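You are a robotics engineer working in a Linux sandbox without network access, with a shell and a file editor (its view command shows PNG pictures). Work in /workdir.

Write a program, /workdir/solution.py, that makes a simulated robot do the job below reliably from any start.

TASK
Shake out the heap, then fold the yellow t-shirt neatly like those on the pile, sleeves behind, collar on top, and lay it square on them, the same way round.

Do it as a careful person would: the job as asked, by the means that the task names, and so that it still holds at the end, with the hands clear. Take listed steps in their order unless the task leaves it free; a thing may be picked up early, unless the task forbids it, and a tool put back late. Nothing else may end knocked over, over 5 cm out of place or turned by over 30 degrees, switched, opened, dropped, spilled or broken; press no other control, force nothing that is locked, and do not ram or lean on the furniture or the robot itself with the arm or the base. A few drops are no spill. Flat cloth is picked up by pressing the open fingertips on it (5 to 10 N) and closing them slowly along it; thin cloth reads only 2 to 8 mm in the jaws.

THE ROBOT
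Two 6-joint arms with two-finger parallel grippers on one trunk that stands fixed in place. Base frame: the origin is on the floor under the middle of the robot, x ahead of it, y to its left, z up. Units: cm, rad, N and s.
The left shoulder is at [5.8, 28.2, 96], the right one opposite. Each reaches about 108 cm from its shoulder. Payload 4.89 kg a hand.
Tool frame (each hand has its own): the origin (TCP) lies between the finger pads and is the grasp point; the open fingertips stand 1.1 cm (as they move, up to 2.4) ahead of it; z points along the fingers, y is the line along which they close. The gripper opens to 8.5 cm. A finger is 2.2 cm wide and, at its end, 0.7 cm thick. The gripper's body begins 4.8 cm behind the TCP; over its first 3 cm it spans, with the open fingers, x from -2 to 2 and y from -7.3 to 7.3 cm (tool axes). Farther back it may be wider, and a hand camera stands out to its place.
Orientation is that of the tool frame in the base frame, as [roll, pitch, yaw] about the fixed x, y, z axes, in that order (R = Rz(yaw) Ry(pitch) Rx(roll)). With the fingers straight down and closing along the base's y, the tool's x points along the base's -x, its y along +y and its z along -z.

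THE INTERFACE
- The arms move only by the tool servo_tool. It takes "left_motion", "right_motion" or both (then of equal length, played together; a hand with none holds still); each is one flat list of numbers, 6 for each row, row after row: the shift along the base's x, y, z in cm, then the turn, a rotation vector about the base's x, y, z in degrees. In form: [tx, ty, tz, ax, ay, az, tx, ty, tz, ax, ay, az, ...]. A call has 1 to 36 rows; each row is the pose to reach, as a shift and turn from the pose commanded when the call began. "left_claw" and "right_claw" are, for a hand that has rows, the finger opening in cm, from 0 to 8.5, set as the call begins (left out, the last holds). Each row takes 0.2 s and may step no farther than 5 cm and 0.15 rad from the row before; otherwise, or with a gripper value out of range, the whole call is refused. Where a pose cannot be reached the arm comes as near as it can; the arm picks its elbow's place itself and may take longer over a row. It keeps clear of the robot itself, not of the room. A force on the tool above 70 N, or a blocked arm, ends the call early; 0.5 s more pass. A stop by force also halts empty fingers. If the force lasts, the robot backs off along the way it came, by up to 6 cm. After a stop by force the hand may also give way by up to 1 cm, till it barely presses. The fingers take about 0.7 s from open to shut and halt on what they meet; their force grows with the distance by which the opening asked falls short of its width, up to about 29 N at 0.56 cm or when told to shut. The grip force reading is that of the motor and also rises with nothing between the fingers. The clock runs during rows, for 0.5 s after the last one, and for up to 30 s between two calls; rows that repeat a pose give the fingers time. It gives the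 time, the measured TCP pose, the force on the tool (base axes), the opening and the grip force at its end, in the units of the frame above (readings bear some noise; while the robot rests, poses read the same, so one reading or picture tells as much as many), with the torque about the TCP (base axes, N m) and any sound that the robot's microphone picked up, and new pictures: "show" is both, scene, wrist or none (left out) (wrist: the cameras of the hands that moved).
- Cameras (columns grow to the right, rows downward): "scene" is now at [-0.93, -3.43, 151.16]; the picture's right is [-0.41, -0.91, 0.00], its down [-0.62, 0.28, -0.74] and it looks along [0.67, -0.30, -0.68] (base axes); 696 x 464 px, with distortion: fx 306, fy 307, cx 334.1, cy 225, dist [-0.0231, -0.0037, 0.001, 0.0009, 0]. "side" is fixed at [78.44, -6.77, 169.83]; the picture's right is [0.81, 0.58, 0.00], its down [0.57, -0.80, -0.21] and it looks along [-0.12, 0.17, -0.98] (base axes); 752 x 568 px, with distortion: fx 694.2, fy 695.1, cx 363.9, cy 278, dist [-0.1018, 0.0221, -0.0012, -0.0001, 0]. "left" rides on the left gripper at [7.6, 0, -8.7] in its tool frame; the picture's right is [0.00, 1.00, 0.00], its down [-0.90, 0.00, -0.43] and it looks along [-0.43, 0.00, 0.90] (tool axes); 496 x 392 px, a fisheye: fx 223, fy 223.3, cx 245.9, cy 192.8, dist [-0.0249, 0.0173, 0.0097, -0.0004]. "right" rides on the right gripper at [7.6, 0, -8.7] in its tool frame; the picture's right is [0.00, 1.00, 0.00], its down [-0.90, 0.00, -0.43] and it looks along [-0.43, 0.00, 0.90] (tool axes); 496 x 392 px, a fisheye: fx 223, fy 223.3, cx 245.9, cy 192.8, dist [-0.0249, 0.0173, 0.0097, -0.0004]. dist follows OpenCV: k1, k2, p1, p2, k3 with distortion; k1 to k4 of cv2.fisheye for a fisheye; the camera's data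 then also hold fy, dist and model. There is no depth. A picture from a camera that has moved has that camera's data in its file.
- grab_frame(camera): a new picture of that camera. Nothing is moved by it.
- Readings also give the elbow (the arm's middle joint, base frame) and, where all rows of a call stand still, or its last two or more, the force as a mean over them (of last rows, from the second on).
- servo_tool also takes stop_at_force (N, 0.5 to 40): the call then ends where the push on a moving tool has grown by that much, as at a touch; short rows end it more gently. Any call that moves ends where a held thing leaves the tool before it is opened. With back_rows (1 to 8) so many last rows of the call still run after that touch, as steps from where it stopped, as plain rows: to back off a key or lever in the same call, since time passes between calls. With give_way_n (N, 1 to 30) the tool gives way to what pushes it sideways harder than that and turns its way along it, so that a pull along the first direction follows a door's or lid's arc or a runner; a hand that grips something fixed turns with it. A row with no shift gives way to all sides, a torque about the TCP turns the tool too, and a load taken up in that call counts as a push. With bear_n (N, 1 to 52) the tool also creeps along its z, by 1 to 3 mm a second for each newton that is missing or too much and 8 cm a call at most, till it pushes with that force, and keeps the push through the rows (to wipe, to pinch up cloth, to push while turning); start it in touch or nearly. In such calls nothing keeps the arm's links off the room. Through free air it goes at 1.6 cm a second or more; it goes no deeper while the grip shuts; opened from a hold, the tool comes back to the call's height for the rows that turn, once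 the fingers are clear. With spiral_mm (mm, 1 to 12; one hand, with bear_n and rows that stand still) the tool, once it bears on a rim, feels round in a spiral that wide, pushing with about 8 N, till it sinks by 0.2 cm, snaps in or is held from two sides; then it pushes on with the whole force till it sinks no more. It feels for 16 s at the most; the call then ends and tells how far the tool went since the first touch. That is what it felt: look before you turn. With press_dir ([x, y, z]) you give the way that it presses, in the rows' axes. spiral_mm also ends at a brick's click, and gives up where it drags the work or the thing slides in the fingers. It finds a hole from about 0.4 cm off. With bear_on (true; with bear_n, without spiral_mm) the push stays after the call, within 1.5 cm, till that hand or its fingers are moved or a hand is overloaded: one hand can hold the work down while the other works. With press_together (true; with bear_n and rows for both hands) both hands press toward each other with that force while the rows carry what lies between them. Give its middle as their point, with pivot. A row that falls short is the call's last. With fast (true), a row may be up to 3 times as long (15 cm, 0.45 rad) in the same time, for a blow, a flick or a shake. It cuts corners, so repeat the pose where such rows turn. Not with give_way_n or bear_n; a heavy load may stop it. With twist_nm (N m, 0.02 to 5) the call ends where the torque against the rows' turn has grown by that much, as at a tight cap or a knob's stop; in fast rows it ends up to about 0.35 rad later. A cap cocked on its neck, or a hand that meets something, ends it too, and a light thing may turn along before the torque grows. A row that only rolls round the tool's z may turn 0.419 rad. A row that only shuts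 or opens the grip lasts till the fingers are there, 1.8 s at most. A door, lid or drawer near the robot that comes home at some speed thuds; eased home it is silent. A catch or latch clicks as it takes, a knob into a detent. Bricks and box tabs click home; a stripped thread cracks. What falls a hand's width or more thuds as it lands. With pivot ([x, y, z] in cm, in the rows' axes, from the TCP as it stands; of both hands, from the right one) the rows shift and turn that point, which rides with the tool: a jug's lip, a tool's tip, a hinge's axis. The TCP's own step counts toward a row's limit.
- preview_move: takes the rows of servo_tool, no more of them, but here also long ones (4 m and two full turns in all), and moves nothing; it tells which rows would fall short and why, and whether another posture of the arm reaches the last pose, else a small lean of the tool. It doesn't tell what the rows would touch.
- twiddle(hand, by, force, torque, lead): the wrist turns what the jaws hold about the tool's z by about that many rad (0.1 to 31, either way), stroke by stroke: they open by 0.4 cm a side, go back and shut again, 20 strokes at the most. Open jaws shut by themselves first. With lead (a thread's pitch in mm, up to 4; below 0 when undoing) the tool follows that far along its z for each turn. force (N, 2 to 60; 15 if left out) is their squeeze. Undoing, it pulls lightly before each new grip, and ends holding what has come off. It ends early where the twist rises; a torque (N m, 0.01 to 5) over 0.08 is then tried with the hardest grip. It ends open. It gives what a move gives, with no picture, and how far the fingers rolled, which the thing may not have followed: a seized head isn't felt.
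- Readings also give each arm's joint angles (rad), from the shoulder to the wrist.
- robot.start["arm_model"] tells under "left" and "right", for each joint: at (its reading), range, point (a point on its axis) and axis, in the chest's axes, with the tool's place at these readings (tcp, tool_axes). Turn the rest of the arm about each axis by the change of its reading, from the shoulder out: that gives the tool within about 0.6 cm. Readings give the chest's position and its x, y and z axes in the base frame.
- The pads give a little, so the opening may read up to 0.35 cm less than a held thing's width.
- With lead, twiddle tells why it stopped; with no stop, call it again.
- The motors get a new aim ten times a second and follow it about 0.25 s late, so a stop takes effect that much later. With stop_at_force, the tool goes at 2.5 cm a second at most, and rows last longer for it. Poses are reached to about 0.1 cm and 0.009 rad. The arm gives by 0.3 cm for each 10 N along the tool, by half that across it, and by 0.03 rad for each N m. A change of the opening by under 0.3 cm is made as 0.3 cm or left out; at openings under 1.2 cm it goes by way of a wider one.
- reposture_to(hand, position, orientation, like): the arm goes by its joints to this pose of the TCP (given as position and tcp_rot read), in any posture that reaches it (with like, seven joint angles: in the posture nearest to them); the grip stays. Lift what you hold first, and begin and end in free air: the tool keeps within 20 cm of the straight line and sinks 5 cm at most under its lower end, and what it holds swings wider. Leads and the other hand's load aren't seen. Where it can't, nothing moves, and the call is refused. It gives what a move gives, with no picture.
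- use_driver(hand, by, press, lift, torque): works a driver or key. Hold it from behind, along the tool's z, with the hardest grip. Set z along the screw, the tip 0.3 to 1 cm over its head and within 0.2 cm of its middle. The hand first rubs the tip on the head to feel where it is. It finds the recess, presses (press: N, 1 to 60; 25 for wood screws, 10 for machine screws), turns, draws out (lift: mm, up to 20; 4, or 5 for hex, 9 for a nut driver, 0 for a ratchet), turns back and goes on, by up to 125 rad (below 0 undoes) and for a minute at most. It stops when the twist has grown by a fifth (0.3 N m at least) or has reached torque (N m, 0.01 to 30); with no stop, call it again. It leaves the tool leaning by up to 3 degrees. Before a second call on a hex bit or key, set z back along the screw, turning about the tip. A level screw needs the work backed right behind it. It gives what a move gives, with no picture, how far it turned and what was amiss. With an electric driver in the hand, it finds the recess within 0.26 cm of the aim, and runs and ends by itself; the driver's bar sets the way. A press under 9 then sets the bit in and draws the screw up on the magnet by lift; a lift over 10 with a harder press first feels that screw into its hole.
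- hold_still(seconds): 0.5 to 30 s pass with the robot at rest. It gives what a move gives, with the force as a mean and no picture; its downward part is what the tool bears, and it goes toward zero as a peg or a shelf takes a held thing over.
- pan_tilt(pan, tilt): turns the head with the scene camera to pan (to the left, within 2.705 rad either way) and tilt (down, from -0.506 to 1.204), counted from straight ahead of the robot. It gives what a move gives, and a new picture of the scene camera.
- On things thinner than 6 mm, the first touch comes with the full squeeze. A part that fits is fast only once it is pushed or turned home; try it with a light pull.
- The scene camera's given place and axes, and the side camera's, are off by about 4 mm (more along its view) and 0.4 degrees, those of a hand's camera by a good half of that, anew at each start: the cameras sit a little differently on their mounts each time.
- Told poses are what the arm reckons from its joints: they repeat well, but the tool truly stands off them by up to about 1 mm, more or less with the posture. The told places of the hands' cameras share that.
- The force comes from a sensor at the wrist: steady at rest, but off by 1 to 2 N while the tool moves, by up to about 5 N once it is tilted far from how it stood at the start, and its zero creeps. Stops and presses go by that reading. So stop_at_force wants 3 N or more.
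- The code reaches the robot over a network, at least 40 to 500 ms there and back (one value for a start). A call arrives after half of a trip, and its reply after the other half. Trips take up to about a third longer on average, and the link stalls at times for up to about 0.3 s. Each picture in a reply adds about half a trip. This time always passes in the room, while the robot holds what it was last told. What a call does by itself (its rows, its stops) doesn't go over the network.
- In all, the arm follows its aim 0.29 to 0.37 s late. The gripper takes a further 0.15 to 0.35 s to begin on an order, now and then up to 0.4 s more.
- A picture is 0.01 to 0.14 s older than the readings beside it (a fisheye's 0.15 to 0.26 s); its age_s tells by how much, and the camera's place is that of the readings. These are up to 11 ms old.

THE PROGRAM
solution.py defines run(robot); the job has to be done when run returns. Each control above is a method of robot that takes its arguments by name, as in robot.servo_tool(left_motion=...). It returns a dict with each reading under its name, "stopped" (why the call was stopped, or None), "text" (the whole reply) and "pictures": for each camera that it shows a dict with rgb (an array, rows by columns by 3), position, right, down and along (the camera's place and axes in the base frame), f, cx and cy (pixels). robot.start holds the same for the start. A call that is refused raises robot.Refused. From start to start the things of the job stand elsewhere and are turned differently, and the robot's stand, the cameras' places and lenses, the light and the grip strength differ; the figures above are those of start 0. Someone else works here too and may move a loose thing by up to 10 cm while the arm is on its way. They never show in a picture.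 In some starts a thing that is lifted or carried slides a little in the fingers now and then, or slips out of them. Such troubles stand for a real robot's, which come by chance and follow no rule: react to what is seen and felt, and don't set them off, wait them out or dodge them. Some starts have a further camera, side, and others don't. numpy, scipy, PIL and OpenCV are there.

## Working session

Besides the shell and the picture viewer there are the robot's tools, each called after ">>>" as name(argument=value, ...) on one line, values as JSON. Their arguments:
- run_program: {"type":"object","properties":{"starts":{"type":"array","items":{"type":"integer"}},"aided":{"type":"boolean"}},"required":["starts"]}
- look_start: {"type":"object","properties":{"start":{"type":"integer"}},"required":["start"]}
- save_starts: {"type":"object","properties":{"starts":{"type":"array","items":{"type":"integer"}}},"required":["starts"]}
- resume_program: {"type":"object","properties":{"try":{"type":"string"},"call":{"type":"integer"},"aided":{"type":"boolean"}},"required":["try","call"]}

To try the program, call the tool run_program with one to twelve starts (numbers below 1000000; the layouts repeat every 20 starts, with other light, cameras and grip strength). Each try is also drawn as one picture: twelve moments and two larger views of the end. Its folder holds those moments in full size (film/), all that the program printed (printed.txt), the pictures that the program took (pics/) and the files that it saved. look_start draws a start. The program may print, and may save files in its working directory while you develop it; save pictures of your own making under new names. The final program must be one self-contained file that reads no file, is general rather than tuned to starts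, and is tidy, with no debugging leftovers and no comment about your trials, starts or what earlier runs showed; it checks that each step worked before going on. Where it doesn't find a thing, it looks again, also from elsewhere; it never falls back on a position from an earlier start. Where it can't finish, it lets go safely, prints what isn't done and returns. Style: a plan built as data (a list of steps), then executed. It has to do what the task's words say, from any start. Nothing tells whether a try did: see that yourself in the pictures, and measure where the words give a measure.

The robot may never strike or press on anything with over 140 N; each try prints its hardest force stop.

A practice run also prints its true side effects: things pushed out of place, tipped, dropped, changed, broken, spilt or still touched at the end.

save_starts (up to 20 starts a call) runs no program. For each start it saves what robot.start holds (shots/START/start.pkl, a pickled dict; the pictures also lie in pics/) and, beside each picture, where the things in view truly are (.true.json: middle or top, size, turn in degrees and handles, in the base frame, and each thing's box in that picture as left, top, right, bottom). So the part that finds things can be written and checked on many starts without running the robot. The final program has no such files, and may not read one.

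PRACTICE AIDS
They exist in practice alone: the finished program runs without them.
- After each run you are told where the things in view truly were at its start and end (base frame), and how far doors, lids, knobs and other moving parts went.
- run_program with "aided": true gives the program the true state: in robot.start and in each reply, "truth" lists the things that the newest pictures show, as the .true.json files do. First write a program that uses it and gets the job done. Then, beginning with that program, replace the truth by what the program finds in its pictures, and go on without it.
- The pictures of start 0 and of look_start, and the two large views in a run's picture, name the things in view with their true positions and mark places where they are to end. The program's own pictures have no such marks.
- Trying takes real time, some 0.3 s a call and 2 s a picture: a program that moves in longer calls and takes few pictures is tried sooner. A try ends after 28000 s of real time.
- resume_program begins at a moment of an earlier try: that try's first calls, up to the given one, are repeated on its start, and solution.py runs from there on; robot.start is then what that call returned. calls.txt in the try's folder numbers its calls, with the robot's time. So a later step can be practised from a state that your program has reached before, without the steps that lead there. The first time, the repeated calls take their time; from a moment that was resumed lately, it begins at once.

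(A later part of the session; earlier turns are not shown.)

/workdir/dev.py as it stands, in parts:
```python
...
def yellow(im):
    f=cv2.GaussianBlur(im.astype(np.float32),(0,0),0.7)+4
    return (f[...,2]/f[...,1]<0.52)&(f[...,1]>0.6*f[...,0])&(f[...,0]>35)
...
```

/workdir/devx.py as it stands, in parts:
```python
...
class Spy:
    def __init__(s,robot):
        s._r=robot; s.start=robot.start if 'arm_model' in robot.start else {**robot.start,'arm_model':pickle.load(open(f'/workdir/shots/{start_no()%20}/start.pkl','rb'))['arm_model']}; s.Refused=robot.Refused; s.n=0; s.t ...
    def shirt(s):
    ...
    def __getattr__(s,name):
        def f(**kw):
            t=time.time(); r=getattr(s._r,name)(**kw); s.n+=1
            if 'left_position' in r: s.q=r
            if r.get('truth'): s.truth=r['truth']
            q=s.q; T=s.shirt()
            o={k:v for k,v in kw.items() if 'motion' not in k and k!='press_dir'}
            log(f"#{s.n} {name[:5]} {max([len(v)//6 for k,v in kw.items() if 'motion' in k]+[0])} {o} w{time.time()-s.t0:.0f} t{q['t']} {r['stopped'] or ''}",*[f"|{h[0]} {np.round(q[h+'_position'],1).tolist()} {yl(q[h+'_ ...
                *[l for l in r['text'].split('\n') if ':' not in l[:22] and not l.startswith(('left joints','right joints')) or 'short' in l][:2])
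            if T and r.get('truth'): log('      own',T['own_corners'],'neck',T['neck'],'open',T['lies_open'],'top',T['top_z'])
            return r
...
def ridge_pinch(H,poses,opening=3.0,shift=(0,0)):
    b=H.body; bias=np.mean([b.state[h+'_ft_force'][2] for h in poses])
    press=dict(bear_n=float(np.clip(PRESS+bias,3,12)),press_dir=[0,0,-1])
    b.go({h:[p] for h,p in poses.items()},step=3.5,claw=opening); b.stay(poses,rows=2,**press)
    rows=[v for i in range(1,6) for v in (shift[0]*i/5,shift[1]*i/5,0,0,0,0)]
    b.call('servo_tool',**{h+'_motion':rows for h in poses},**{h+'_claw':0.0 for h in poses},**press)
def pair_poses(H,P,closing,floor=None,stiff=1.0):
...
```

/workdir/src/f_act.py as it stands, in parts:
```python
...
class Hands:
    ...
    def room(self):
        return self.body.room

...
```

View /workdir/tmp/m.png

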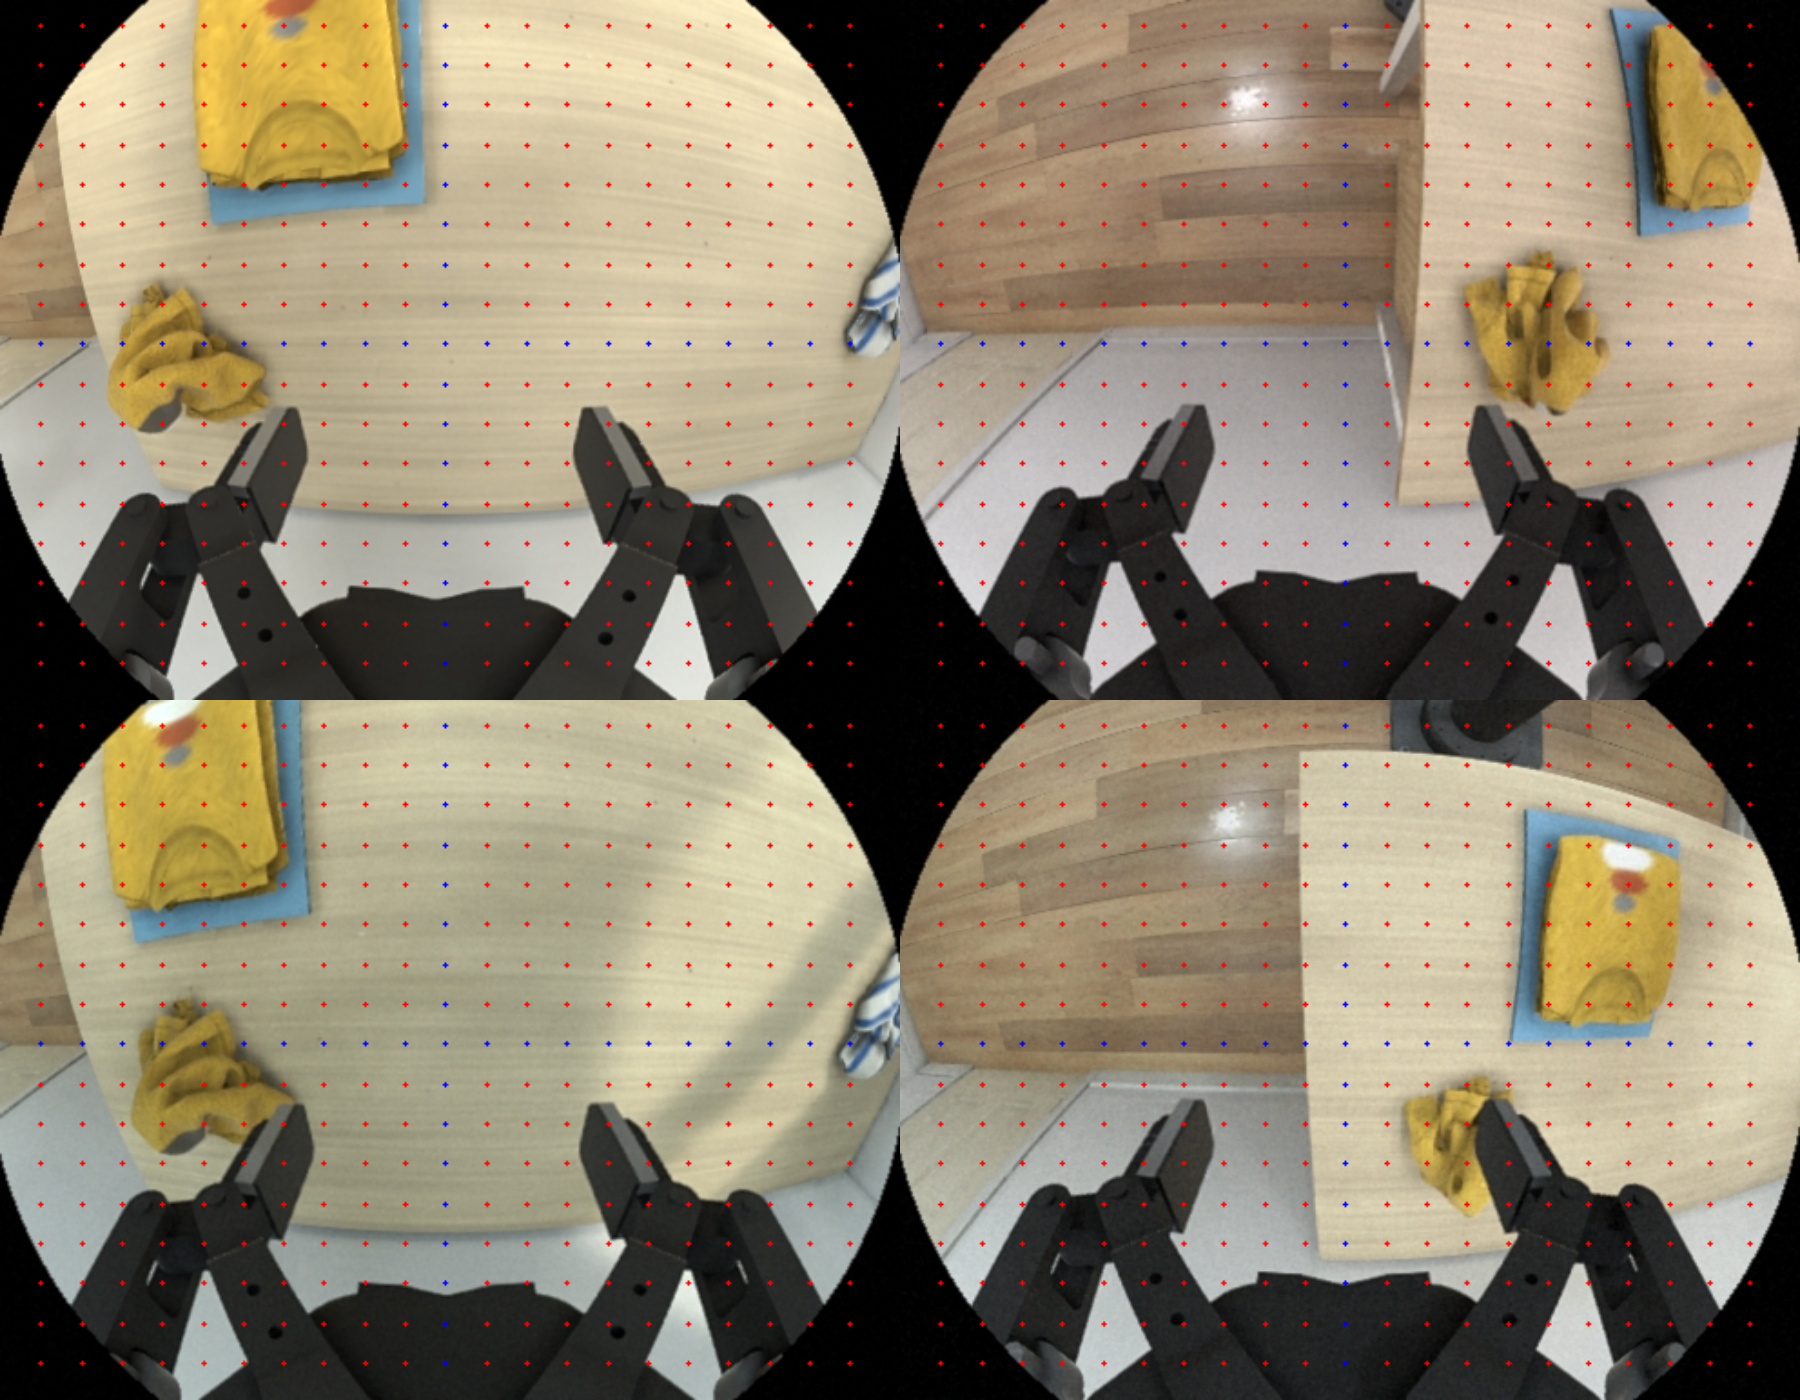

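```bash
cd /workdir; cp -r src src_old; cat > src/a_head.py <<'E'
"""Shakes out a t-shirt, folds it and lays it on the pile of folded ones.

The shirt is spread face up, each side is tucked under along a line from hem to
shoulder, and the strip is lifted by its middle, so that the hem falls behind the
chest, and laid on the pile. After each move a hand's camera shows how it lies.

Lengths are in cm and angles in degrees, in the base frame. A hand's pose is
[x, y, z, yaw, tilt x, tilt y]: the fingers point down and close across the
heading `yaw`, and then the whole hand leans so that they point toward `tilt`.
"""
import itertools
from dataclasses import dataclass

import cv2
import numpy as np
from scipy import ndimage, optimize
from scipy.spatial.transform import Rotation

HANDS = ("left", "right")


class Setback(Exception):
    """A step did not work; another look may find a way on."""


def heading(degrees):
    angle = np.radians(degrees)
    return np.stack([np.cos(angle), np.sin(angle)], -1)


def bearing(vector):
    vector = np.asarray(vector)
    return np.degrees(np.arctan2(vector[..., 1], vector[..., 0]))


def wrap(degrees, period=360.0):
    return (degrees + period / 2) % period - period / 2


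def length(vector):
    return np.linalg.norm(vector, axis=-1)


def unit(vector):
    return vector / (length(vector)[..., None] + 1e-9)


def across(vector):
    """The vector turned a quarter to the left."""
    return np.stack([-vector[..., 1], vector[..., 0]], -1)


def lattice(*ranges):
    """All combinations of some values, one in each row."""
    return np.stack(np.meshgrid(*ranges, indexing="ij"), -1).reshape(-1, len(ranges))


def at_height(points, height):
    return np.concatenate([points, np.full(np.shape(points)[:-1] + (1,), height)], -1)


def spaced(polygon, gap, closed=True):
    """Points evenly along a polygon's edges."""
    corners = np.vstack([polygon, polygon[:1]]) if closed else np.asarray(polygon)
    run = np.concatenate([[0], np.cumsum(length(np.diff(corners, axis=0)))])
    marks = np.linspace(0, run[-1], max(int(run[-1] / gap), 3), endpoint=not closed)
    return np.stack([np.interp(marks, run, corners[:, k]) for k in range(2)], 1)


def box(size):
    return np.array([(-1, -1), (1, -1), (1, 1), (-1, 1)]) * np.asarray(size) / 2


class Frame:
    """Axes on the table: the second runs along a heading, the first to the right of that."""

    def __init__(self, origin, yaw):
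        self.origin, self.yaw = np.asarray(origin, float), float(yaw)
        self.axes = np.array([-across(heading(yaw)), heading(yaw)])

    def out(self, points):
        return self.origin + np.asarray(points, float) @ self.axes

    def into(self, points):
        return (points - self.origin) @ self.axes.T

E
cat > src/b_arm.py <<'E'

# ---------------------------------------------------------------- the arms

UPPER_ARM, FOREARM, WRIST_LINK, HAND_LENGTH = 42.5, 39.2, 10.0, 24.2
SHOULDER_OFFSET, WRIST_OFFSET = 13.8, 13.3
LEAST_SPAN, LEAST_RADIUS = 24.0, 31.0
LEANS = np.array(sorted(np.arange(-30.0, 86.0, 3.0), key=abs))


def tool_axes(poses):
    way, tilt = heading(poses[..., 3]), poses[..., 4:]
    angle, axis = np.radians(length(tilt))[..., None], at_height(-across(unit(tilt)), 0.0)
    upright = at_height(-way, 0.0), at_height(across(way), 0.0), at_height(0 * way, -1.0)
    return [v * np.cos(angle) + np.cross(axis, v) * np.sin(angle)
            + axis * (axis * v).sum(-1, keepdims=True) * (1 - np.cos(angle)) for v in upright]


class Arm:
    """Where an arm's links are for a pose of its hand, with the elbow up."""

    def __init__(self, start, hand):
        self.side = 1.0 if hand == "left" else -1.0
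        self.base = np.add(start["arm_model"][hand]["point"][0], start["chest position"])

    def azimuth(self, point):
        return bearing(np.asarray(point)[..., :2] - self.base[:2])

    def reach(self, points, height, most_lean):
        """How far inside the arm's reach points at a height are, if the hand may lean outward."""
        lean = np.radians(np.linspace(0, most_lean, 12))
        rise = height - self.base[2] + HAND_LENGTH * np.cos(lean) - WRIST_LINK * np.sin(lean)
        wrist = np.sqrt(np.maximum((UPPER_ARM + FOREARM - 1) ** 2 - rise ** 2, 0)) + WRIST_LINK * np.cos(lean)
        farthest = (np.hypot(wrist, WRIST_OFFSET) + HAND_LENGTH * np.sin(lean)).max()
        radius = length(points - self.base[:2])
        return np.minimum(farthest - radius, radius - LEAST_RADIUS - 2)

    def wrist(self, poses):
        """The wrist's two joints, the arm's plane, and the reach that is left."""
        x, _, z = tool_axes(poses)
        outer = poses[..., :3] - HAND_LENGTH * z
        radius = np.maximum(length((outer - self.base)[..., :2]), WRIST_OFFSET + 1)
        turn = self.azimuth(outer) + self.side * np.degrees(np.arcsin(WRIST_OFFSET / radius))
        normal = at_height(across(heading(turn)), 0.0)
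        link = np.cross(z, normal)
        bend = length(link)
        link = unit(link)
        inner = outer - WRIST_LINK * link
        span = length(inner + self.side * WRIST_OFFSET * normal - self.base)
        spare = np.minimum.reduce([
            UPPER_ARM + FOREARM - 0.8 - span, span - LEAST_SPAN, radius - LEAST_RADIUS, 40 * (bend - 0.5),
            150 * ((x * -link).sum(-1) + 0.96), 88 - length(poses[..., 4:])])
        return outer, inner, normal, spare

    def least_lean(self, poses, spare=1.0):
        """The poses, leaning as much more, outward or inward, as it takes to reach them."""
        poses = np.array(poses, float)
        flat = poses.reshape(-1, 6)
        short = self.wrist(flat)[3] < spare
        trials = np.repeat(flat[short, None], len(LEANS), 1)
        trials[..., 4:] += LEANS[:, None] * heading(self.azimuth(trials))
        flat[short] = trials[np.arange(len(trials)), np.argmax(np.minimum(self.wrist(trials)[3], spare), 1)]
        return poses

    def balls(self, poses):
        """Spheres that cover the arm: their centres and radii."""
        x, y, z = tool_axes(poses)
        outer, inner, normal, _ = self.wrist(poses)
        inward = -self.side * normal
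        hinge = inner - WRIST_OFFSET * inward
        span = np.minimum(length(hinge - self.base), UPPER_ARM + FOREARM)[..., None]
        way = unit(hinge - self.base)
        along = (span ** 2 + UPPER_ARM ** 2 - FOREARM ** 2) / (2 * span)
        rise = np.sqrt(np.maximum(UPPER_ARM ** 2 - along ** 2, 0))
        elbow = self.base + along * way + rise * np.cross(way, normal)
        shoulder, knee = self.base + SHOULDER_OFFSET * inward, elbow + SHOULDER_OFFSET * inward
        tcp = poses[..., :3]
        parts = [(shoulder + (knee - shoulder) * k / 7, 7.4 if k in (0, 7) else 5.8) for k in range(8)]
        parts += [(self.base + 0 * tcp, 8.0), (knee + 2 * inward, 6.2), (elbow + 6 * inward, 6.2)]
        parts += [(elbow + (hinge - elbow) * k / 7, 6.2 if k == 0 else 4.6) for k in range(8)]
        parts += [(hinge - 2 * inward, 4.5), ((hinge + inner) / 2, 4.3),
                  (inner + 0.2 * (inner - outer), 4.6), ((inner + outer) / 2, 4.3)]
        parts += [(tcp - back * z, 4.6) for back in (26, 20, 15)] + [(tcp - 10 * z, 3.9)]
        parts += [(tcp - 15 * z - 4 * x, 2.6), (tcp - 9.8 * z + 8.1 * x, 2.2)]
        parts += [(tcp - 6.5 * z + side * 4.2 * y, 2.4) for side in (1, -1)]
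        parts += [(tcp - 1.0 * z + side * 1.5 * y, 1.3) for side in (1, -1)]
        return np.stack([p for p, _ in parts], -2), np.array([r for _, r in parts])


@dataclass
class Room:
    """The table, the wall behind it, the pile on its board and whatever else lies about."""
    height: float
    front: float
    back: float
    right: float
    left: float
    board: Frame
    board_size: np.ndarray
    pile_top: float
    clutter: np.ndarray

    def off_pile(self, points):
        out = abs(self.board.into(points[..., :2])) - self.board_size / 2
        return length(np.maximum(out, 0)) + np.minimum(out.max(-1), 0)

    def off_things(self, points):
        gaps = [length(points - thing) - 3.0 for thing in self.clutter]
        return np.minimum.reduce([self.off_pile(points), *gaps])

    def inside(self, points):
        x, y = points[..., 0], points[..., 1]
        return np.minimum.reduce([x - self.front, self.back - x, y - self.right, self.left - y])

    def clearance(self, centres, radii):
        above, beside = centres[..., 2] - self.pile_top, self.off_pile(centres)
        pile = np.where(beside > 0, np.hypot(beside, np.maximum(above, 0)), above)
        gaps = np.minimum.reduce([centres[..., 2] - self.height, self.back - 2 - centres[..., 0], pile])
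        return (gaps - radii).min(-1)


def by_hand(keys):
    return {hand: [key[hand] for key in keys] for hand in keys[0]}


class Body:
    """Both arms: builds paths, checks them and plays them on the robot."""

    def __init__(self, robot):
        self.robot, self.state = robot, robot.start
        self.arms = {hand: Arm(robot.start, hand) for hand in HANDS}
        self.room = None

    def call(self, name, **arguments):
        try:
            reply = getattr(self.robot, name)(**arguments)
        except self.robot.Refused as refusal:
            raise Setback(f"the robot refused: {refusal}") from None
        if "left_position" in reply:
            self.state = reply
        return reply

    def turn(self, hand):
        return Rotation.from_euler("xyz", self.state[hand + "_tcp_rot"])

    def pose(self, hand):
        _, y, z = self.turn(hand).as_matrix().T
        place = self.state[hand + "_position"]
        tilt = np.degrees(np.arccos(np.clip(-z[2], -1, 1))) * unit(z[:2])
        y = Rotation.from_rotvec([*across(tilt), 0], degrees=True).apply(y)
        azimuth = self.arms[hand].azimuth(place)
        return np.array([*place, azimuth + wrap(bearing(y) - 90 - azimuth), *tilt])

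    def poses(self, hands=HANDS):
        return {hand: self.pose(hand) for hand in hands}

    def width(self, hand):
        return self.state[hand + "_width"]

    def options(self, hand, point, yaw, stiff, level):
        """The best poses at a point that are in reach and clear of the room, and their costs.

        `stiff` is how many degrees of lean one degree off the yaw is worth. With `level`
        both fingertips stay at the same height."""
        arm = self.arms[hand]
        if level:
            twist, lean = lattice(np.arange(-90, 91, 7.5), np.arange(-25, 46, 5.0)).T
            tilt = lean[:, None] * heading(yaw + twist)
        else:
            twist, lean, way = lattice(np.arange(-90, 91, 30.0), np.arange(0, 86, 6.0), np.arange(0, 360, 30.0)).T
            twist, lean, way = (values[(lean > 0) | (way == 0)] for values in (twist, lean, way))
            tilt = lean[:, None] * heading(arm.azimuth(point) + way)
        trials = np.column_stack([np.tile(point, (len(tilt), 1)), yaw + twist, tilt])
        reach = arm.wrist(trials)[3] - 1e3 * (abs(trials[:, 3] - arm.azimuth(point)) > 165)
        cost = stiff * abs(twist) + abs(lean) + 25 * np.maximum(1.0 - reach, 0) + 1e3 * (reach < 0)
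        order = np.argsort(cost)[:48]
        trials, cost = trials[order], cost[order]
        if self.room is not None:
            gaps = self.room.clearance(*arm.balls(trials))
            cost += (gaps < 0) * (500 - 50 * gaps)
        order = np.argsort(cost)
        return trials[order], cost[order]

    def stances(self, points, yaws, stiff=2.0, level=False):
        """The best poses for one or both hands that keep the arms off each other."""
        choices = {hand: self.options(hand, point, yaws[hand], stiff, level) for hand, point in points.items()}
        poses = {hand: trials[0] for hand, (trials, _) in choices.items()}
        if len(poses) == 1 or self.apart(poses["left"], poses["right"]) > 0.5:
            return poses
        (lefts, left_cost), (rights, right_cost) = choices["left"], choices["right"]
        gaps = self.apart(lefts[:, None], rights[None])
        cost = left_cost[:, None] + right_cost + 60 * np.maximum(0.5 - gaps, 0)
        i, j = np.unravel_index(cost.argmin(), cost.shape)
        return {"left": lefts[i], "right": rights[j]}

    def apart(self, left, right):
        """The room that poses of the two hands leave between the arms."""
        (a, a_radii), (b, b_radii) = self.arms["left"].balls(left), self.arms["right"].balls(right)
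        square = (a * a).sum(-1)[..., None] + (b * b).sum(-1)[..., None, :] - 2 * a @ np.swapaxes(b, -1, -2)
        return (np.sqrt(np.maximum(square, 0)) - a_radii[:, None] - b_radii).min((-2, -1)) - 2.5

    def route(self, keys, begin=None, step=4.7, swing=7.8):
        """Rows through key poses (a list for each hand), at most a step apart."""
        begin = begin or self.poses()
        hands = list(keys)
        knots = np.stack([np.array([begin[hand], *keys[hand]], float) for hand in hands], 1)
        shares = np.linspace(0, 1, 9)[1:, None, None]
        fine = np.concatenate([knots[:1]] + [a + (b - a) * shares for a, b in zip(knots, knots[1:])])
        for i, hand in enumerate(hands):
            fine[1:-1, i] = self.arms[hand].least_lean(fine[1:-1, i], 0.3)
        change = np.diff(fine, axis=0)
        turned = abs(change[..., 3]) + length(change[..., 4:])
        need = np.maximum(length(change[..., :3]) / step, turned / swing).max(1).reshape(-1, 8) + 1e-6
        need *= (np.ceil(need.sum(1) - 0.02).clip(1) / need.sum(1))[:, None]
        clock = np.concatenate([[0], np.cumsum(need)])
        ticks = np.arange(1, round(clock[-1]) + 1)
        return {hand: np.stack([np.interp(ticks, clock, fine[:, i, k]) for k in range(6)], 1)
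                for i, hand in enumerate(hands)}

    def margin(self, rows, begin=None):
        """The least room that is left along the rows: below zero they cannot be played."""
        begin = begin or self.poses()
        gaps = [self.apart(*(rows.get(hand, begin[hand][None]) for hand in HANDS)).min()]
        for hand, poses in rows.items():
            gaps.append(self.arms[hand].wrist(poses)[3].min())
            if self.room is not None:
                gaps.append(self.room.clearance(*self.arms[hand].balls(poses)).min())
        return min(gaps)

    def course_margin(self, keys):
        """The margin along key poses from the first on, with a hand that has none parked."""
        begin = {**{hand: self.parked(hand) for hand in HANDS}, **keys[0]}
        return self.margin(self.route(by_hand(keys), begin, step=7.0, swing=15.0), begin)

    def play(self, rows, show=None, **options):
        count = len(next(iter(rows.values())))
        for first in range(0, count, 36):
            for hand, poses in rows.items():
                poses = poses[first:first + 36]
                turns = Rotation.from_matrix(np.stack(tool_axes(poses), -1)) * self.turn(hand).inv()
                shifts = poses[:, :3] - self.state[hand + "_position"]
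                options[hand + "_motion"] = np.hstack([shifts, turns.as_rotvec(degrees=True)]).ravel().tolist()
            if show and first + 36 >= count:
                options["show"] = show
            reply = self.call("servo_tool", **options)
            if reply["stopped"]:
                break
            if any(length(self.pose(hand)[:3] - poses[:first + 36][-1, :3]) > 2.0 for hand, poses in rows.items()):
                raise Setback("a move fell short")
        return reply

    def go(self, keys, step=4.7, claw=None, rest=0, **options):
        """Moves through key poses (each for one or both hands); a setback if the hands don't arrive."""
        rows = self.route(by_hand(keys), step=step)
        rows = {hand: np.vstack([poses] + [poses[-1]] * rest) for hand, poses in rows.items()}
        if claw is not None:
            options.update({hand + "_claw": claw for hand in rows})
        reply = self.play(rows, **options)
        if reply["stopped"]:
            raise Setback("a move was stopped: " + reply["stopped"])
        return reply

    def nudge(self, hands, shift=(0.0, 0.0), rows=1, claw=None, **options):
        """Shifts hands a little along the table, or holds them still."""
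        for hand in hands:
            options[hand + "_motion"] = [float(value) for k in range(1, rows + 1)
                                         for value in (*np.multiply(shift, k / rows), 0, 0, 0, 0)]
            if claw is not None:
                options[hand + "_claw"] = claw
        return self.call("servo_tool", **options)

    def above(self, poses, rise):
        return {hand: self.arms[hand].least_lean(pose + [0, 0, rise, 0, 0, 0]) for hand, pose in poses.items()}

    def parked(self, hand):
        yaw = 35.0 if hand == "left" else -5.0
        return np.array([*(self.arms[hand].base[:2] + 52 * heading(yaw)), 108.0, yaw, 0.0, 0.0])

    def transit(self, goals, **options):
        """Takes empty hands to their goals, clear of the room and of each other; a hand with none parks."""
        begin = self.poses()
        goals = {hand: goals.get(hand, self.parked(hand)) for hand in HANDS}
        ceiling = self.room.height + 14 if self.room is not None else 0.0

        def ways(hand):
            here, there = (self.arms[hand].least_lean([*pose[:2], max(pose[2], ceiling), *pose[3:]])
                           for pose in (begin[hand], goals[hand]))
            aside = self.parked(hand)
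            middles = [[there, there], [here, here], [aside, aside], [aside, there]]
            return [[here, *middle, there, goals[hand]] for middle in middles]

        best = None
        for i, j in sorted(itertools.product(range(4), repeat=2), key=sum):
            keys, last = [], begin
            for left, right in zip(ways("left")[i], ways("right")[j]):
                if max(abs(left - last["left"]).max(), abs(right - last["right"]).max()) > 0.3:
                    last = {"left": left, "right": right}
                    keys.append(last)
            keys = keys or [goals]
            rows = self.route(by_hand(keys), begin)
            margin = self.margin({hand: poses[min(2, len(poses) - 1):] for hand, poses in rows.items()})
            if best is None or margin > best[0]:
                best = margin, keys
            if margin >= -0.2:
                break
        if best[0] < -1.5:
            raise Setback("there is no clear way for the arms")
        return self.go(best[1], **options)

E
cat > src/c_cam.py <<'E'

# ---------------------------------------------------------------- the cameras

def lens(offsets):
    """Where a fisheye shows offsets (right, down, along), in radians from its middle."""
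    radius = length(offsets[..., :2])
    return unit(offsets[..., :2]) * np.arctan2(radius, offsets[..., 2])[..., None]


def in_view(angles, opening=8.5):
    """How far directions are from the rim of a hand camera's picture and from the gripper in it."""
    side, down = abs(angles[..., 0]), angles[..., 1]
    inner = 0.038 * opening - 0.04
    finger = np.maximum.reduce([0.04 + 0.008 * opening - down, inner - side,
                                np.minimum(side - inner - 0.15 - 1.2 * down, 0.3 - down)])
    return np.minimum.reduce([1.06 - length(angles), down + 0.85, 0.53 - down, finger])


def project(picture, points):
    """Pixel places of points in a hand camera's picture, and whether it shows them."""
    angles = lens((points - picture["position"]) @ np.array([picture[axis] for axis in ("right", "down", "along")]).T)
    square = (angles ** 2).sum(-1, keepdims=True)
    bent = angles * np.polyval([*picture["dist"][::-1], 1.0], square)
    pixels = bent * [picture["f"], picture["fy"]] + [picture["cx"], picture["cy"]]
    framed = ((pixels >= 1) & (pixels <= np.subtract(picture["rgb"].shape[1::-1], 2))).all(-1)
    return pixels, framed & (in_view(angles, picture["opening"]) > 0)


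class Grid:
    """A square of a level plane, as seen from above: x runs up the rows and y to the left."""

    def __init__(self, centre, half, scale):
        self.scale, self.size = scale, int(2 * half * scale)
        self.corner = np.asarray(centre[:2], float) + half
        steps = np.arange(self.size) / scale
        self.points = self.corner - np.stack(np.meshgrid(steps, steps, indexing="ij"), -1)

    def cells(self, points):
        return (self.corner - points) * self.scale

    def at(self, image, points):
        cells = np.moveaxis(self.cells(np.asarray(points, float)), -1, 0)
        return ndimage.map_coordinates(image, cells.reshape(2, -1), order=1, mode="nearest").reshape(cells.shape[1:])

    def view(self, picture, height):
        """The picture laid on the plane at a height, and the cells that it shows."""
        pixels, seen = project(picture, at_height(self.points, height))
        pixels = pixels.astype(np.float32)
        return cv2.remap(picture["rgb"], pixels[..., 0], pixels[..., 1], cv2.INTER_CUBIC).astype(np.float32), seen

    def fill(self, points):
        """The cells within the convex hull of points."""
        mask = np.zeros((self.size, self.size), np.uint8)
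        hull = cv2.convexHull(np.round(self.cells(points)[:, ::-1] * 16).astype(np.int32))
        return cv2.fillConvexPoly(mask, hull, 1, shift=4) > 0

    def outline(self, mask):
        contours = cv2.findContours(mask.astype(np.uint8), cv2.RETR_EXTERNAL, cv2.CHAIN_APPROX_NONE)[0]
        return self.corner - max(contours, key=len)[:, 0, ::-1] / self.scale

    def depth(self, mask):
        """Distance from the mask's edge: above zero inside it, below zero outside."""
        inner, outer = (cv2.distanceTransform(m.astype(np.uint8), cv2.DIST_L2, 5) for m in (mask, ~mask))
        return np.where(mask, inner - 0.5, 0.5 - outer) / self.scale

    def area(self, mask):
        return mask.sum() / self.scale ** 2

    def opened(self, mask, radius):
        """The mask without the parts that are too narrow for a disc."""
        core = self.depth(mask) > radius
        return mask & (self.depth(core) >= -radius) if core.any() else core

    def pieces(self, mask, least):
        """The mask's connected parts of at least an area, the largest first."""
        labels, count = ndimage.label(mask)
        sizes = np.bincount(labels.ravel(), minlength=count + 1)[1:] / self.scale ** 2
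        return [labels == k + 1 for k in np.argsort(-sizes) if sizes[k] >= least]


def tints(image):
    """For each cell, the logarithms of red and blue against green, and that of green."""
    red, green, blue = np.moveaxis(np.log(cv2.GaussianBlur(image, (0, 0), 0.7).clip(0) + 4), -1, 0)
    return np.dstack([red - green, blue - green, green])


class Sight:
    """A picture laid on a level plane, and what is yellow or blue in it."""

    def __init__(self, grid, picture, height):
        self.grid, self.picture, self.height = grid, picture, height
        self.image, self.seen = grid.view(picture, height)
        self.tint = tints(self.image)
        self.red, self.blue, self.light = np.moveaxis(self.tint - picture["ground"], -1, 0)
        self.yellow = self.seen & (self.blue < -0.33) & (self.red < -0.4 * self.blue + 0.05) & (self.light > -1.7)
        self.azure = self.seen & (self.blue - self.red > 0.55) & (self.light > -1.2)

    def shadow_of(self, polygon, top):
        """The cells that a block on the plane covers in this view."""
        eye = self.picture["position"]
        cast = eye[:2] + (polygon - eye[:2]) * (eye[2] - self.height) / (eye[2] - top)
        return self.grid.fill(np.vstack([polygon, cast]))


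def ground_tint(picture):
    """The tint of the table: the commonest one of the warm, fairly light parts of a picture."""
    tint = tints(picture["rgb"].astype(np.float32))[::3, ::3].reshape(-1, 3)
    warmth = tint[:, 0] - tint[:, 1]
    wood = (warmth > 0.12) & (tint[:, 1] > -0.45) & (tint[:, 2] > np.percentile(tint[:, 2], 55))
    return np.median(tint[wood] if wood.sum() > 200 else tint, 0)


def rectangle(points, yaw):
    """The smallest rectangle round points: its frame, turned as near as can be to a heading, and size."""
    angle = cv2.minAreaRect(points.astype(np.float32))[2]
    frame = Frame([0, 0], yaw + wrap(angle - yaw, 90))
    low, high = frame.into(points).min(0), frame.into(points).max(0)
    return Frame(frame.out((low + high) / 2), frame.yaw), high - low

E
cat > tmp/t5.py <<'E'
import os,glob
os.chdir('/workdir/tmp'); import pickle
exec(''.join(open('/workdir/src/'+f).read() for f in ('a_head.py','b_arm.py','c_cam.py')))
out=[]
for k in range(20):
    d=pickle.load(open(f'/workdir/shots/{k}/start.pkl','rb')); p=dict(d['pictures']['left']); p['opening']=8.5; p['ground']=ground_tint(p)
    s=Sight(Grid([65,20],60,3),p,74.5); im=s.image.clip(0,255).astype(np.uint8)[:,:,::-1].copy(); im[~s.seen]//=3
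    for m,c in ((s.yellow,(0,0,255)),(s.azure,(0,255,0))): cv2.drawContours(im,cv2.findContours(m.astype(np.uint8),cv2.RETR_LIST,1)[0],-1,c,1)
    out.append(im); print(k,p['ground'].round(2),np.percentile(s.blue[s.yellow],[10,50,90]).round(2),np.percentile(s.red[s.yellow],[10,50,90]).round(2))
cv2.imwrite('m.png',np.vstack([np.hstack(out[i:i+5]) for i in range(0,20,5)]))
E
python3 tmp/t5.py
```

```text
0 [ 0.07 -0.18  5.32] [-0.71 -0.68 -0.52] [0.11 0.13 0.16]
1 [ 0.07 -0.13  5.19] [-0.68 -0.63 -0.48] [0.11 0.12 0.14]
2 [ 0.05 -0.16  5.22] [-0.7  -0.65 -0.5 ] [0.11 0.12 0.15]
3 [ 0.06 -0.12  5.18] [-0.71 -0.7  -0.53] [0.11 0.12 0.13]
4 [-0.06 -0.09  5.16] [-0.68 -0.64 -0.51] [0.1  0.12 0.14]
5 [ 0.09 -0.17  5.16] [-0.72 -0.7  -0.55] [0.11 0.12 0.14]
6 [ 0.08 -0.16  5.3 ] [-0.72 -0.69 -0.55] [0.12 0.13 0.15]
7 [ 0.02 -0.18  5.26] [-0.7  -0.66 -0.51] [0.11 0.12 0.15]
8 [ 0.11 -0.17  5.35] [-0.72 -0.68 -0.47] [0.1  0.13 0.16]
9 [ 0.05 -0.17  5.24] [-0.75 -0.66 -0.49] [0.1  0.14 0.18]
10 [ 0.12 -0.19  5.18] [-0.73 -0.69 -0.56] [0.1  0.12 0.17]
11 [ 0.07 -0.16  5.16] [-0.71 -0.66 -0.51] [0.1  0.12 0.15]
12 [ 0.01 -0.14  5.55] [-0.7  -0.67 -0.54] [0.09 0.16 0.18]
13 [ 0.09 -0.2   5.21] [-0.69 -0.66 -0.49] [0.1  0.11 0.15]
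14 [ 0.11 -0.21  5.37] [-0.73 -0.7  -0.46] [0.08 0.13 0.15]
15 [ 0.14 -0.26  5.12] [-0.73 -0.68 -0.52] [0.11 0.13 0.17]
16 [ 0.06 -0.16  5.15] [-0.71 -0.68 -0.51] [0.11 0.12 0.15]
17 [ 0.09 -0.18  5.34] [-0.71 -0.68 -0.55] [0.11 0.13 0.16]
18 [ 0.08 -0.14  5.22] [-0.69 -0.67 -0.54] [0.11 0.12 0.15]
19 [ 0.09 -0.22  5.34] [-0.72 -0.64 -0.49] [0.03 0.12 0.15]
```

View /workdir/tmp/m.png

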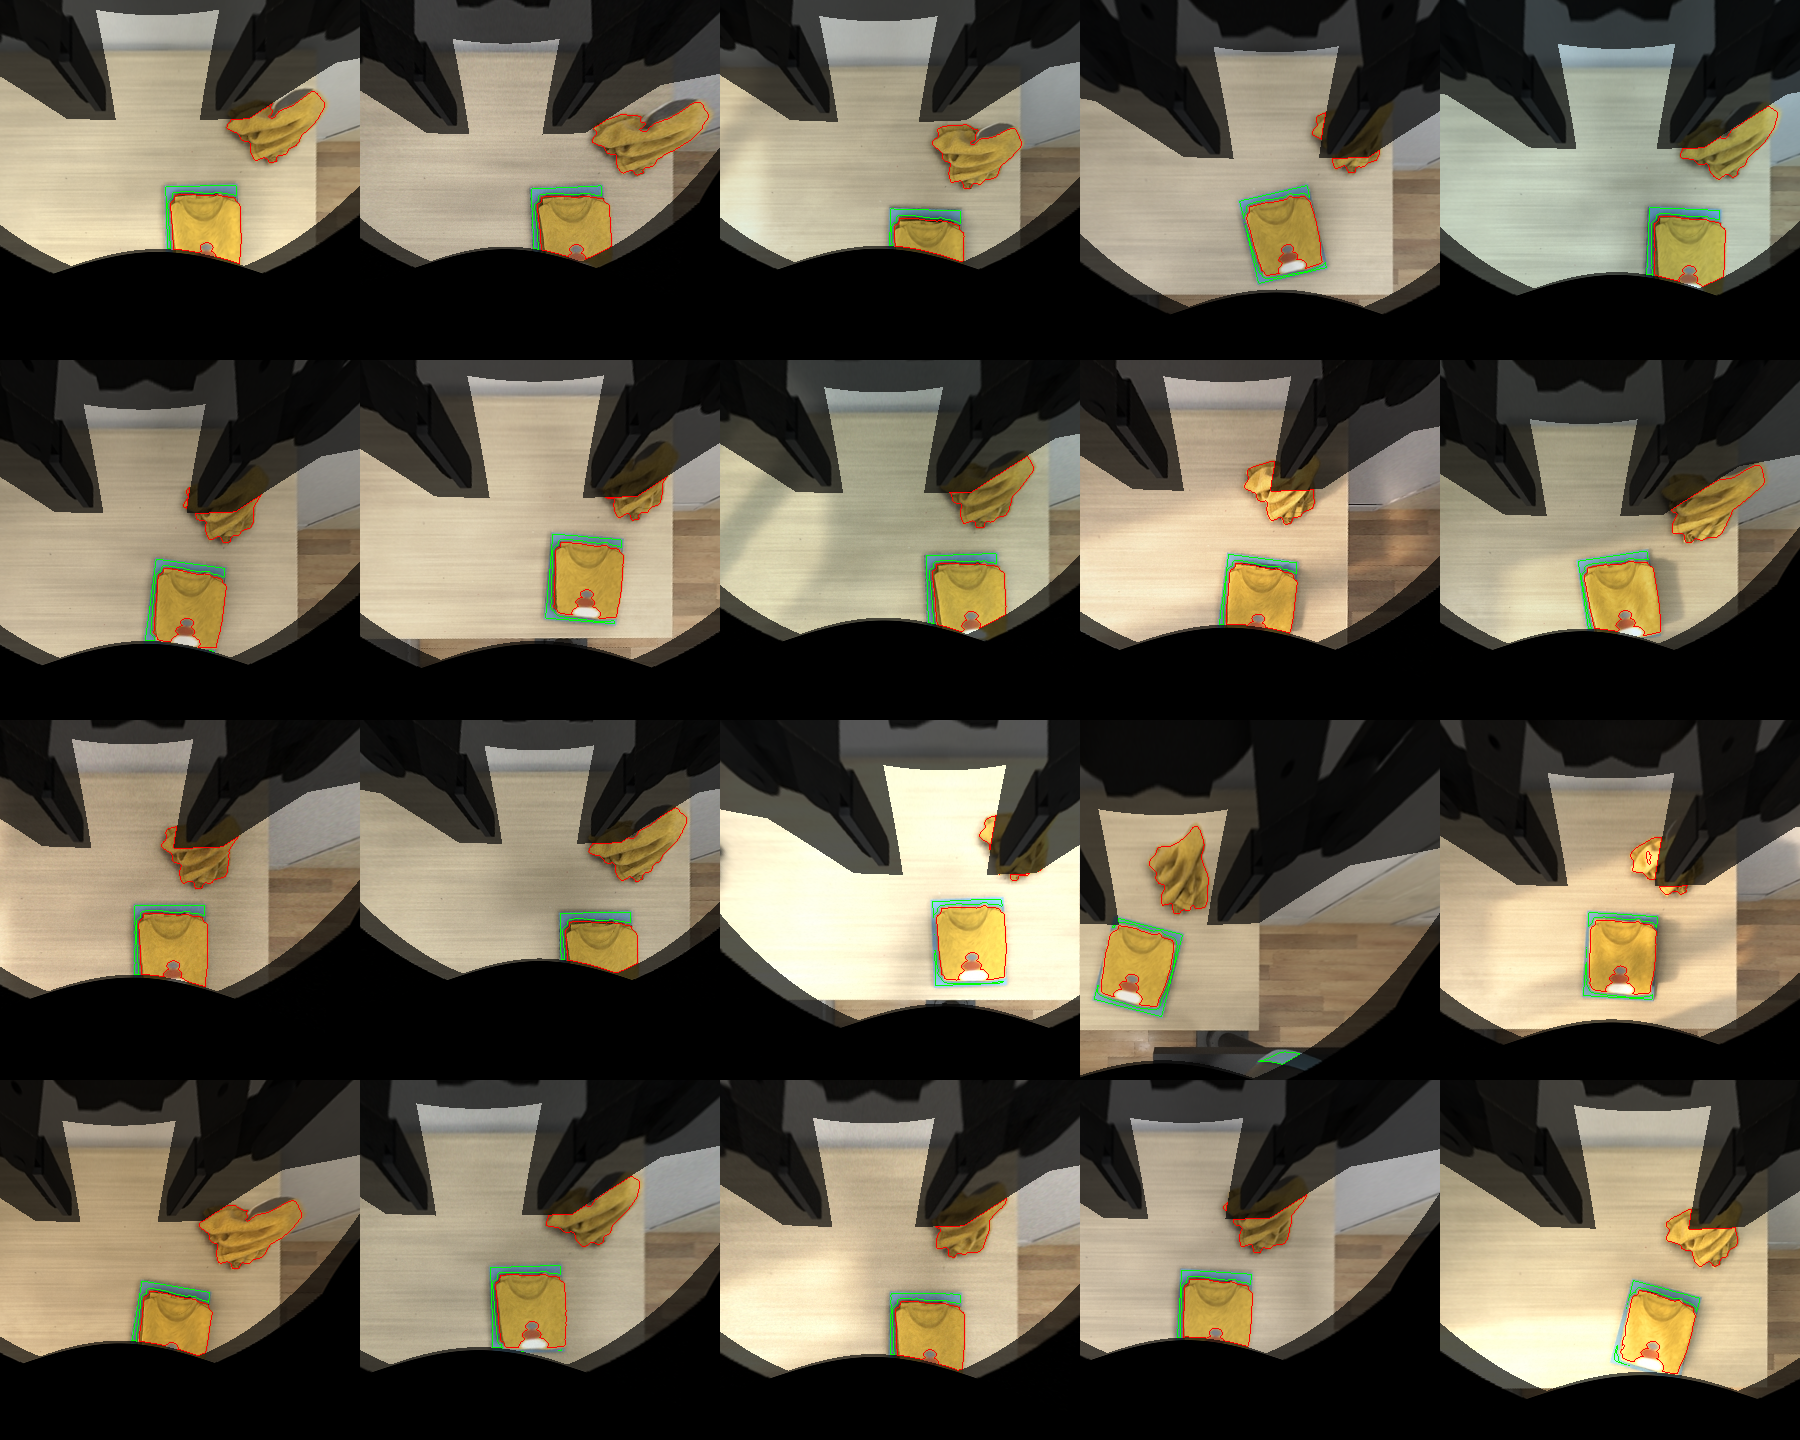

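```bash
cd /workdir; cat > tmp/t6.py <<'E'
import os,glob
os.chdir('/workdir/tmp'); import pickle
exec(''.join(open('/workdir/src/'+f).read() for f in ('a_head.py','b_arm.py','c_cam.py')))
out=[]
for k,c,h in ((19,(42,12),'left'),(14,(76,5),'left'),(12,(60,-5),'left'),(8,(76,5),'right'),(19,(75,-10),'right')):
    d=pickle.load(open(f'/workdir/shots/{k}/start.pkl','rb')); p=dict(d['pictures'][h]); p['opening']=8.5; p['ground']=ground_tint(p)
    s=Sight(Grid(c,24,8),p,76); im=s.image.clip(0,255).astype(np.uint8)[:,:,::-1].copy()
    b=cv2.applyColorMap(((s.blue+0.8)*200).clip(0,255).astype(np.uint8),cv2.COLORMAP_JET)
    cv2.drawContours(im,cv2.findContours(s.yellow.astype(np.uint8),cv2.RETR_LIST,1)[0],-1,(0,0,255),1)
    out.append(np.vstack([im,b]))
    if k==19 and h=='left': print(s.image[200,60:170:5].round().astype(int).tolist())
    if k==14: print(s.image[150,90:260:6].round().astype(int).tolist())
cv2.imwrite('m.png',np.hstack(out))
E
python3 tmp/t6.py
```

```text
[[253, 254, 223], [254, 255, 226], [253, 253, 225], [255, 255, 227], [255, 255, 229], [255, 255, 227], [253, 253, 225], [254, 255, 225], [254, 253, 223], [254, 254, 218], [255, 254, 211], [253, 248, 198], [253, 245, 198], [177, 205, 206], [169, 204, 212], [187, 199, 177], [252, 243, 140], [255, 247, 134], [255, 239, 119], [254, 224, 101], [255, 219, 94], [254, 209, 84]]
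[[174, 150, 119], [170, 147, 116], [167, 146, 112], [165, 134, 86], [207, 162, 83], [204, 156, 64], [201, 151, 60], [187, 138, 48], [251, 217, 118], [255, 213, 114], [221, 171, 85], [173, 128, 61], [192, 142, 63], [220, 165, 72], [232, 176, 79], [255, 211, 113], [243, 199, 116], [242, 209, 128], [160, 137, 80], [85, 72, 60], [81, 72, 61], [81, 71, 61], [83, 72, 65], [81, 73, 62], [79, 70, 62], [82, 72, 63], [74, 67, 58], [55, 48, 40], [136, 125, 115]]
```

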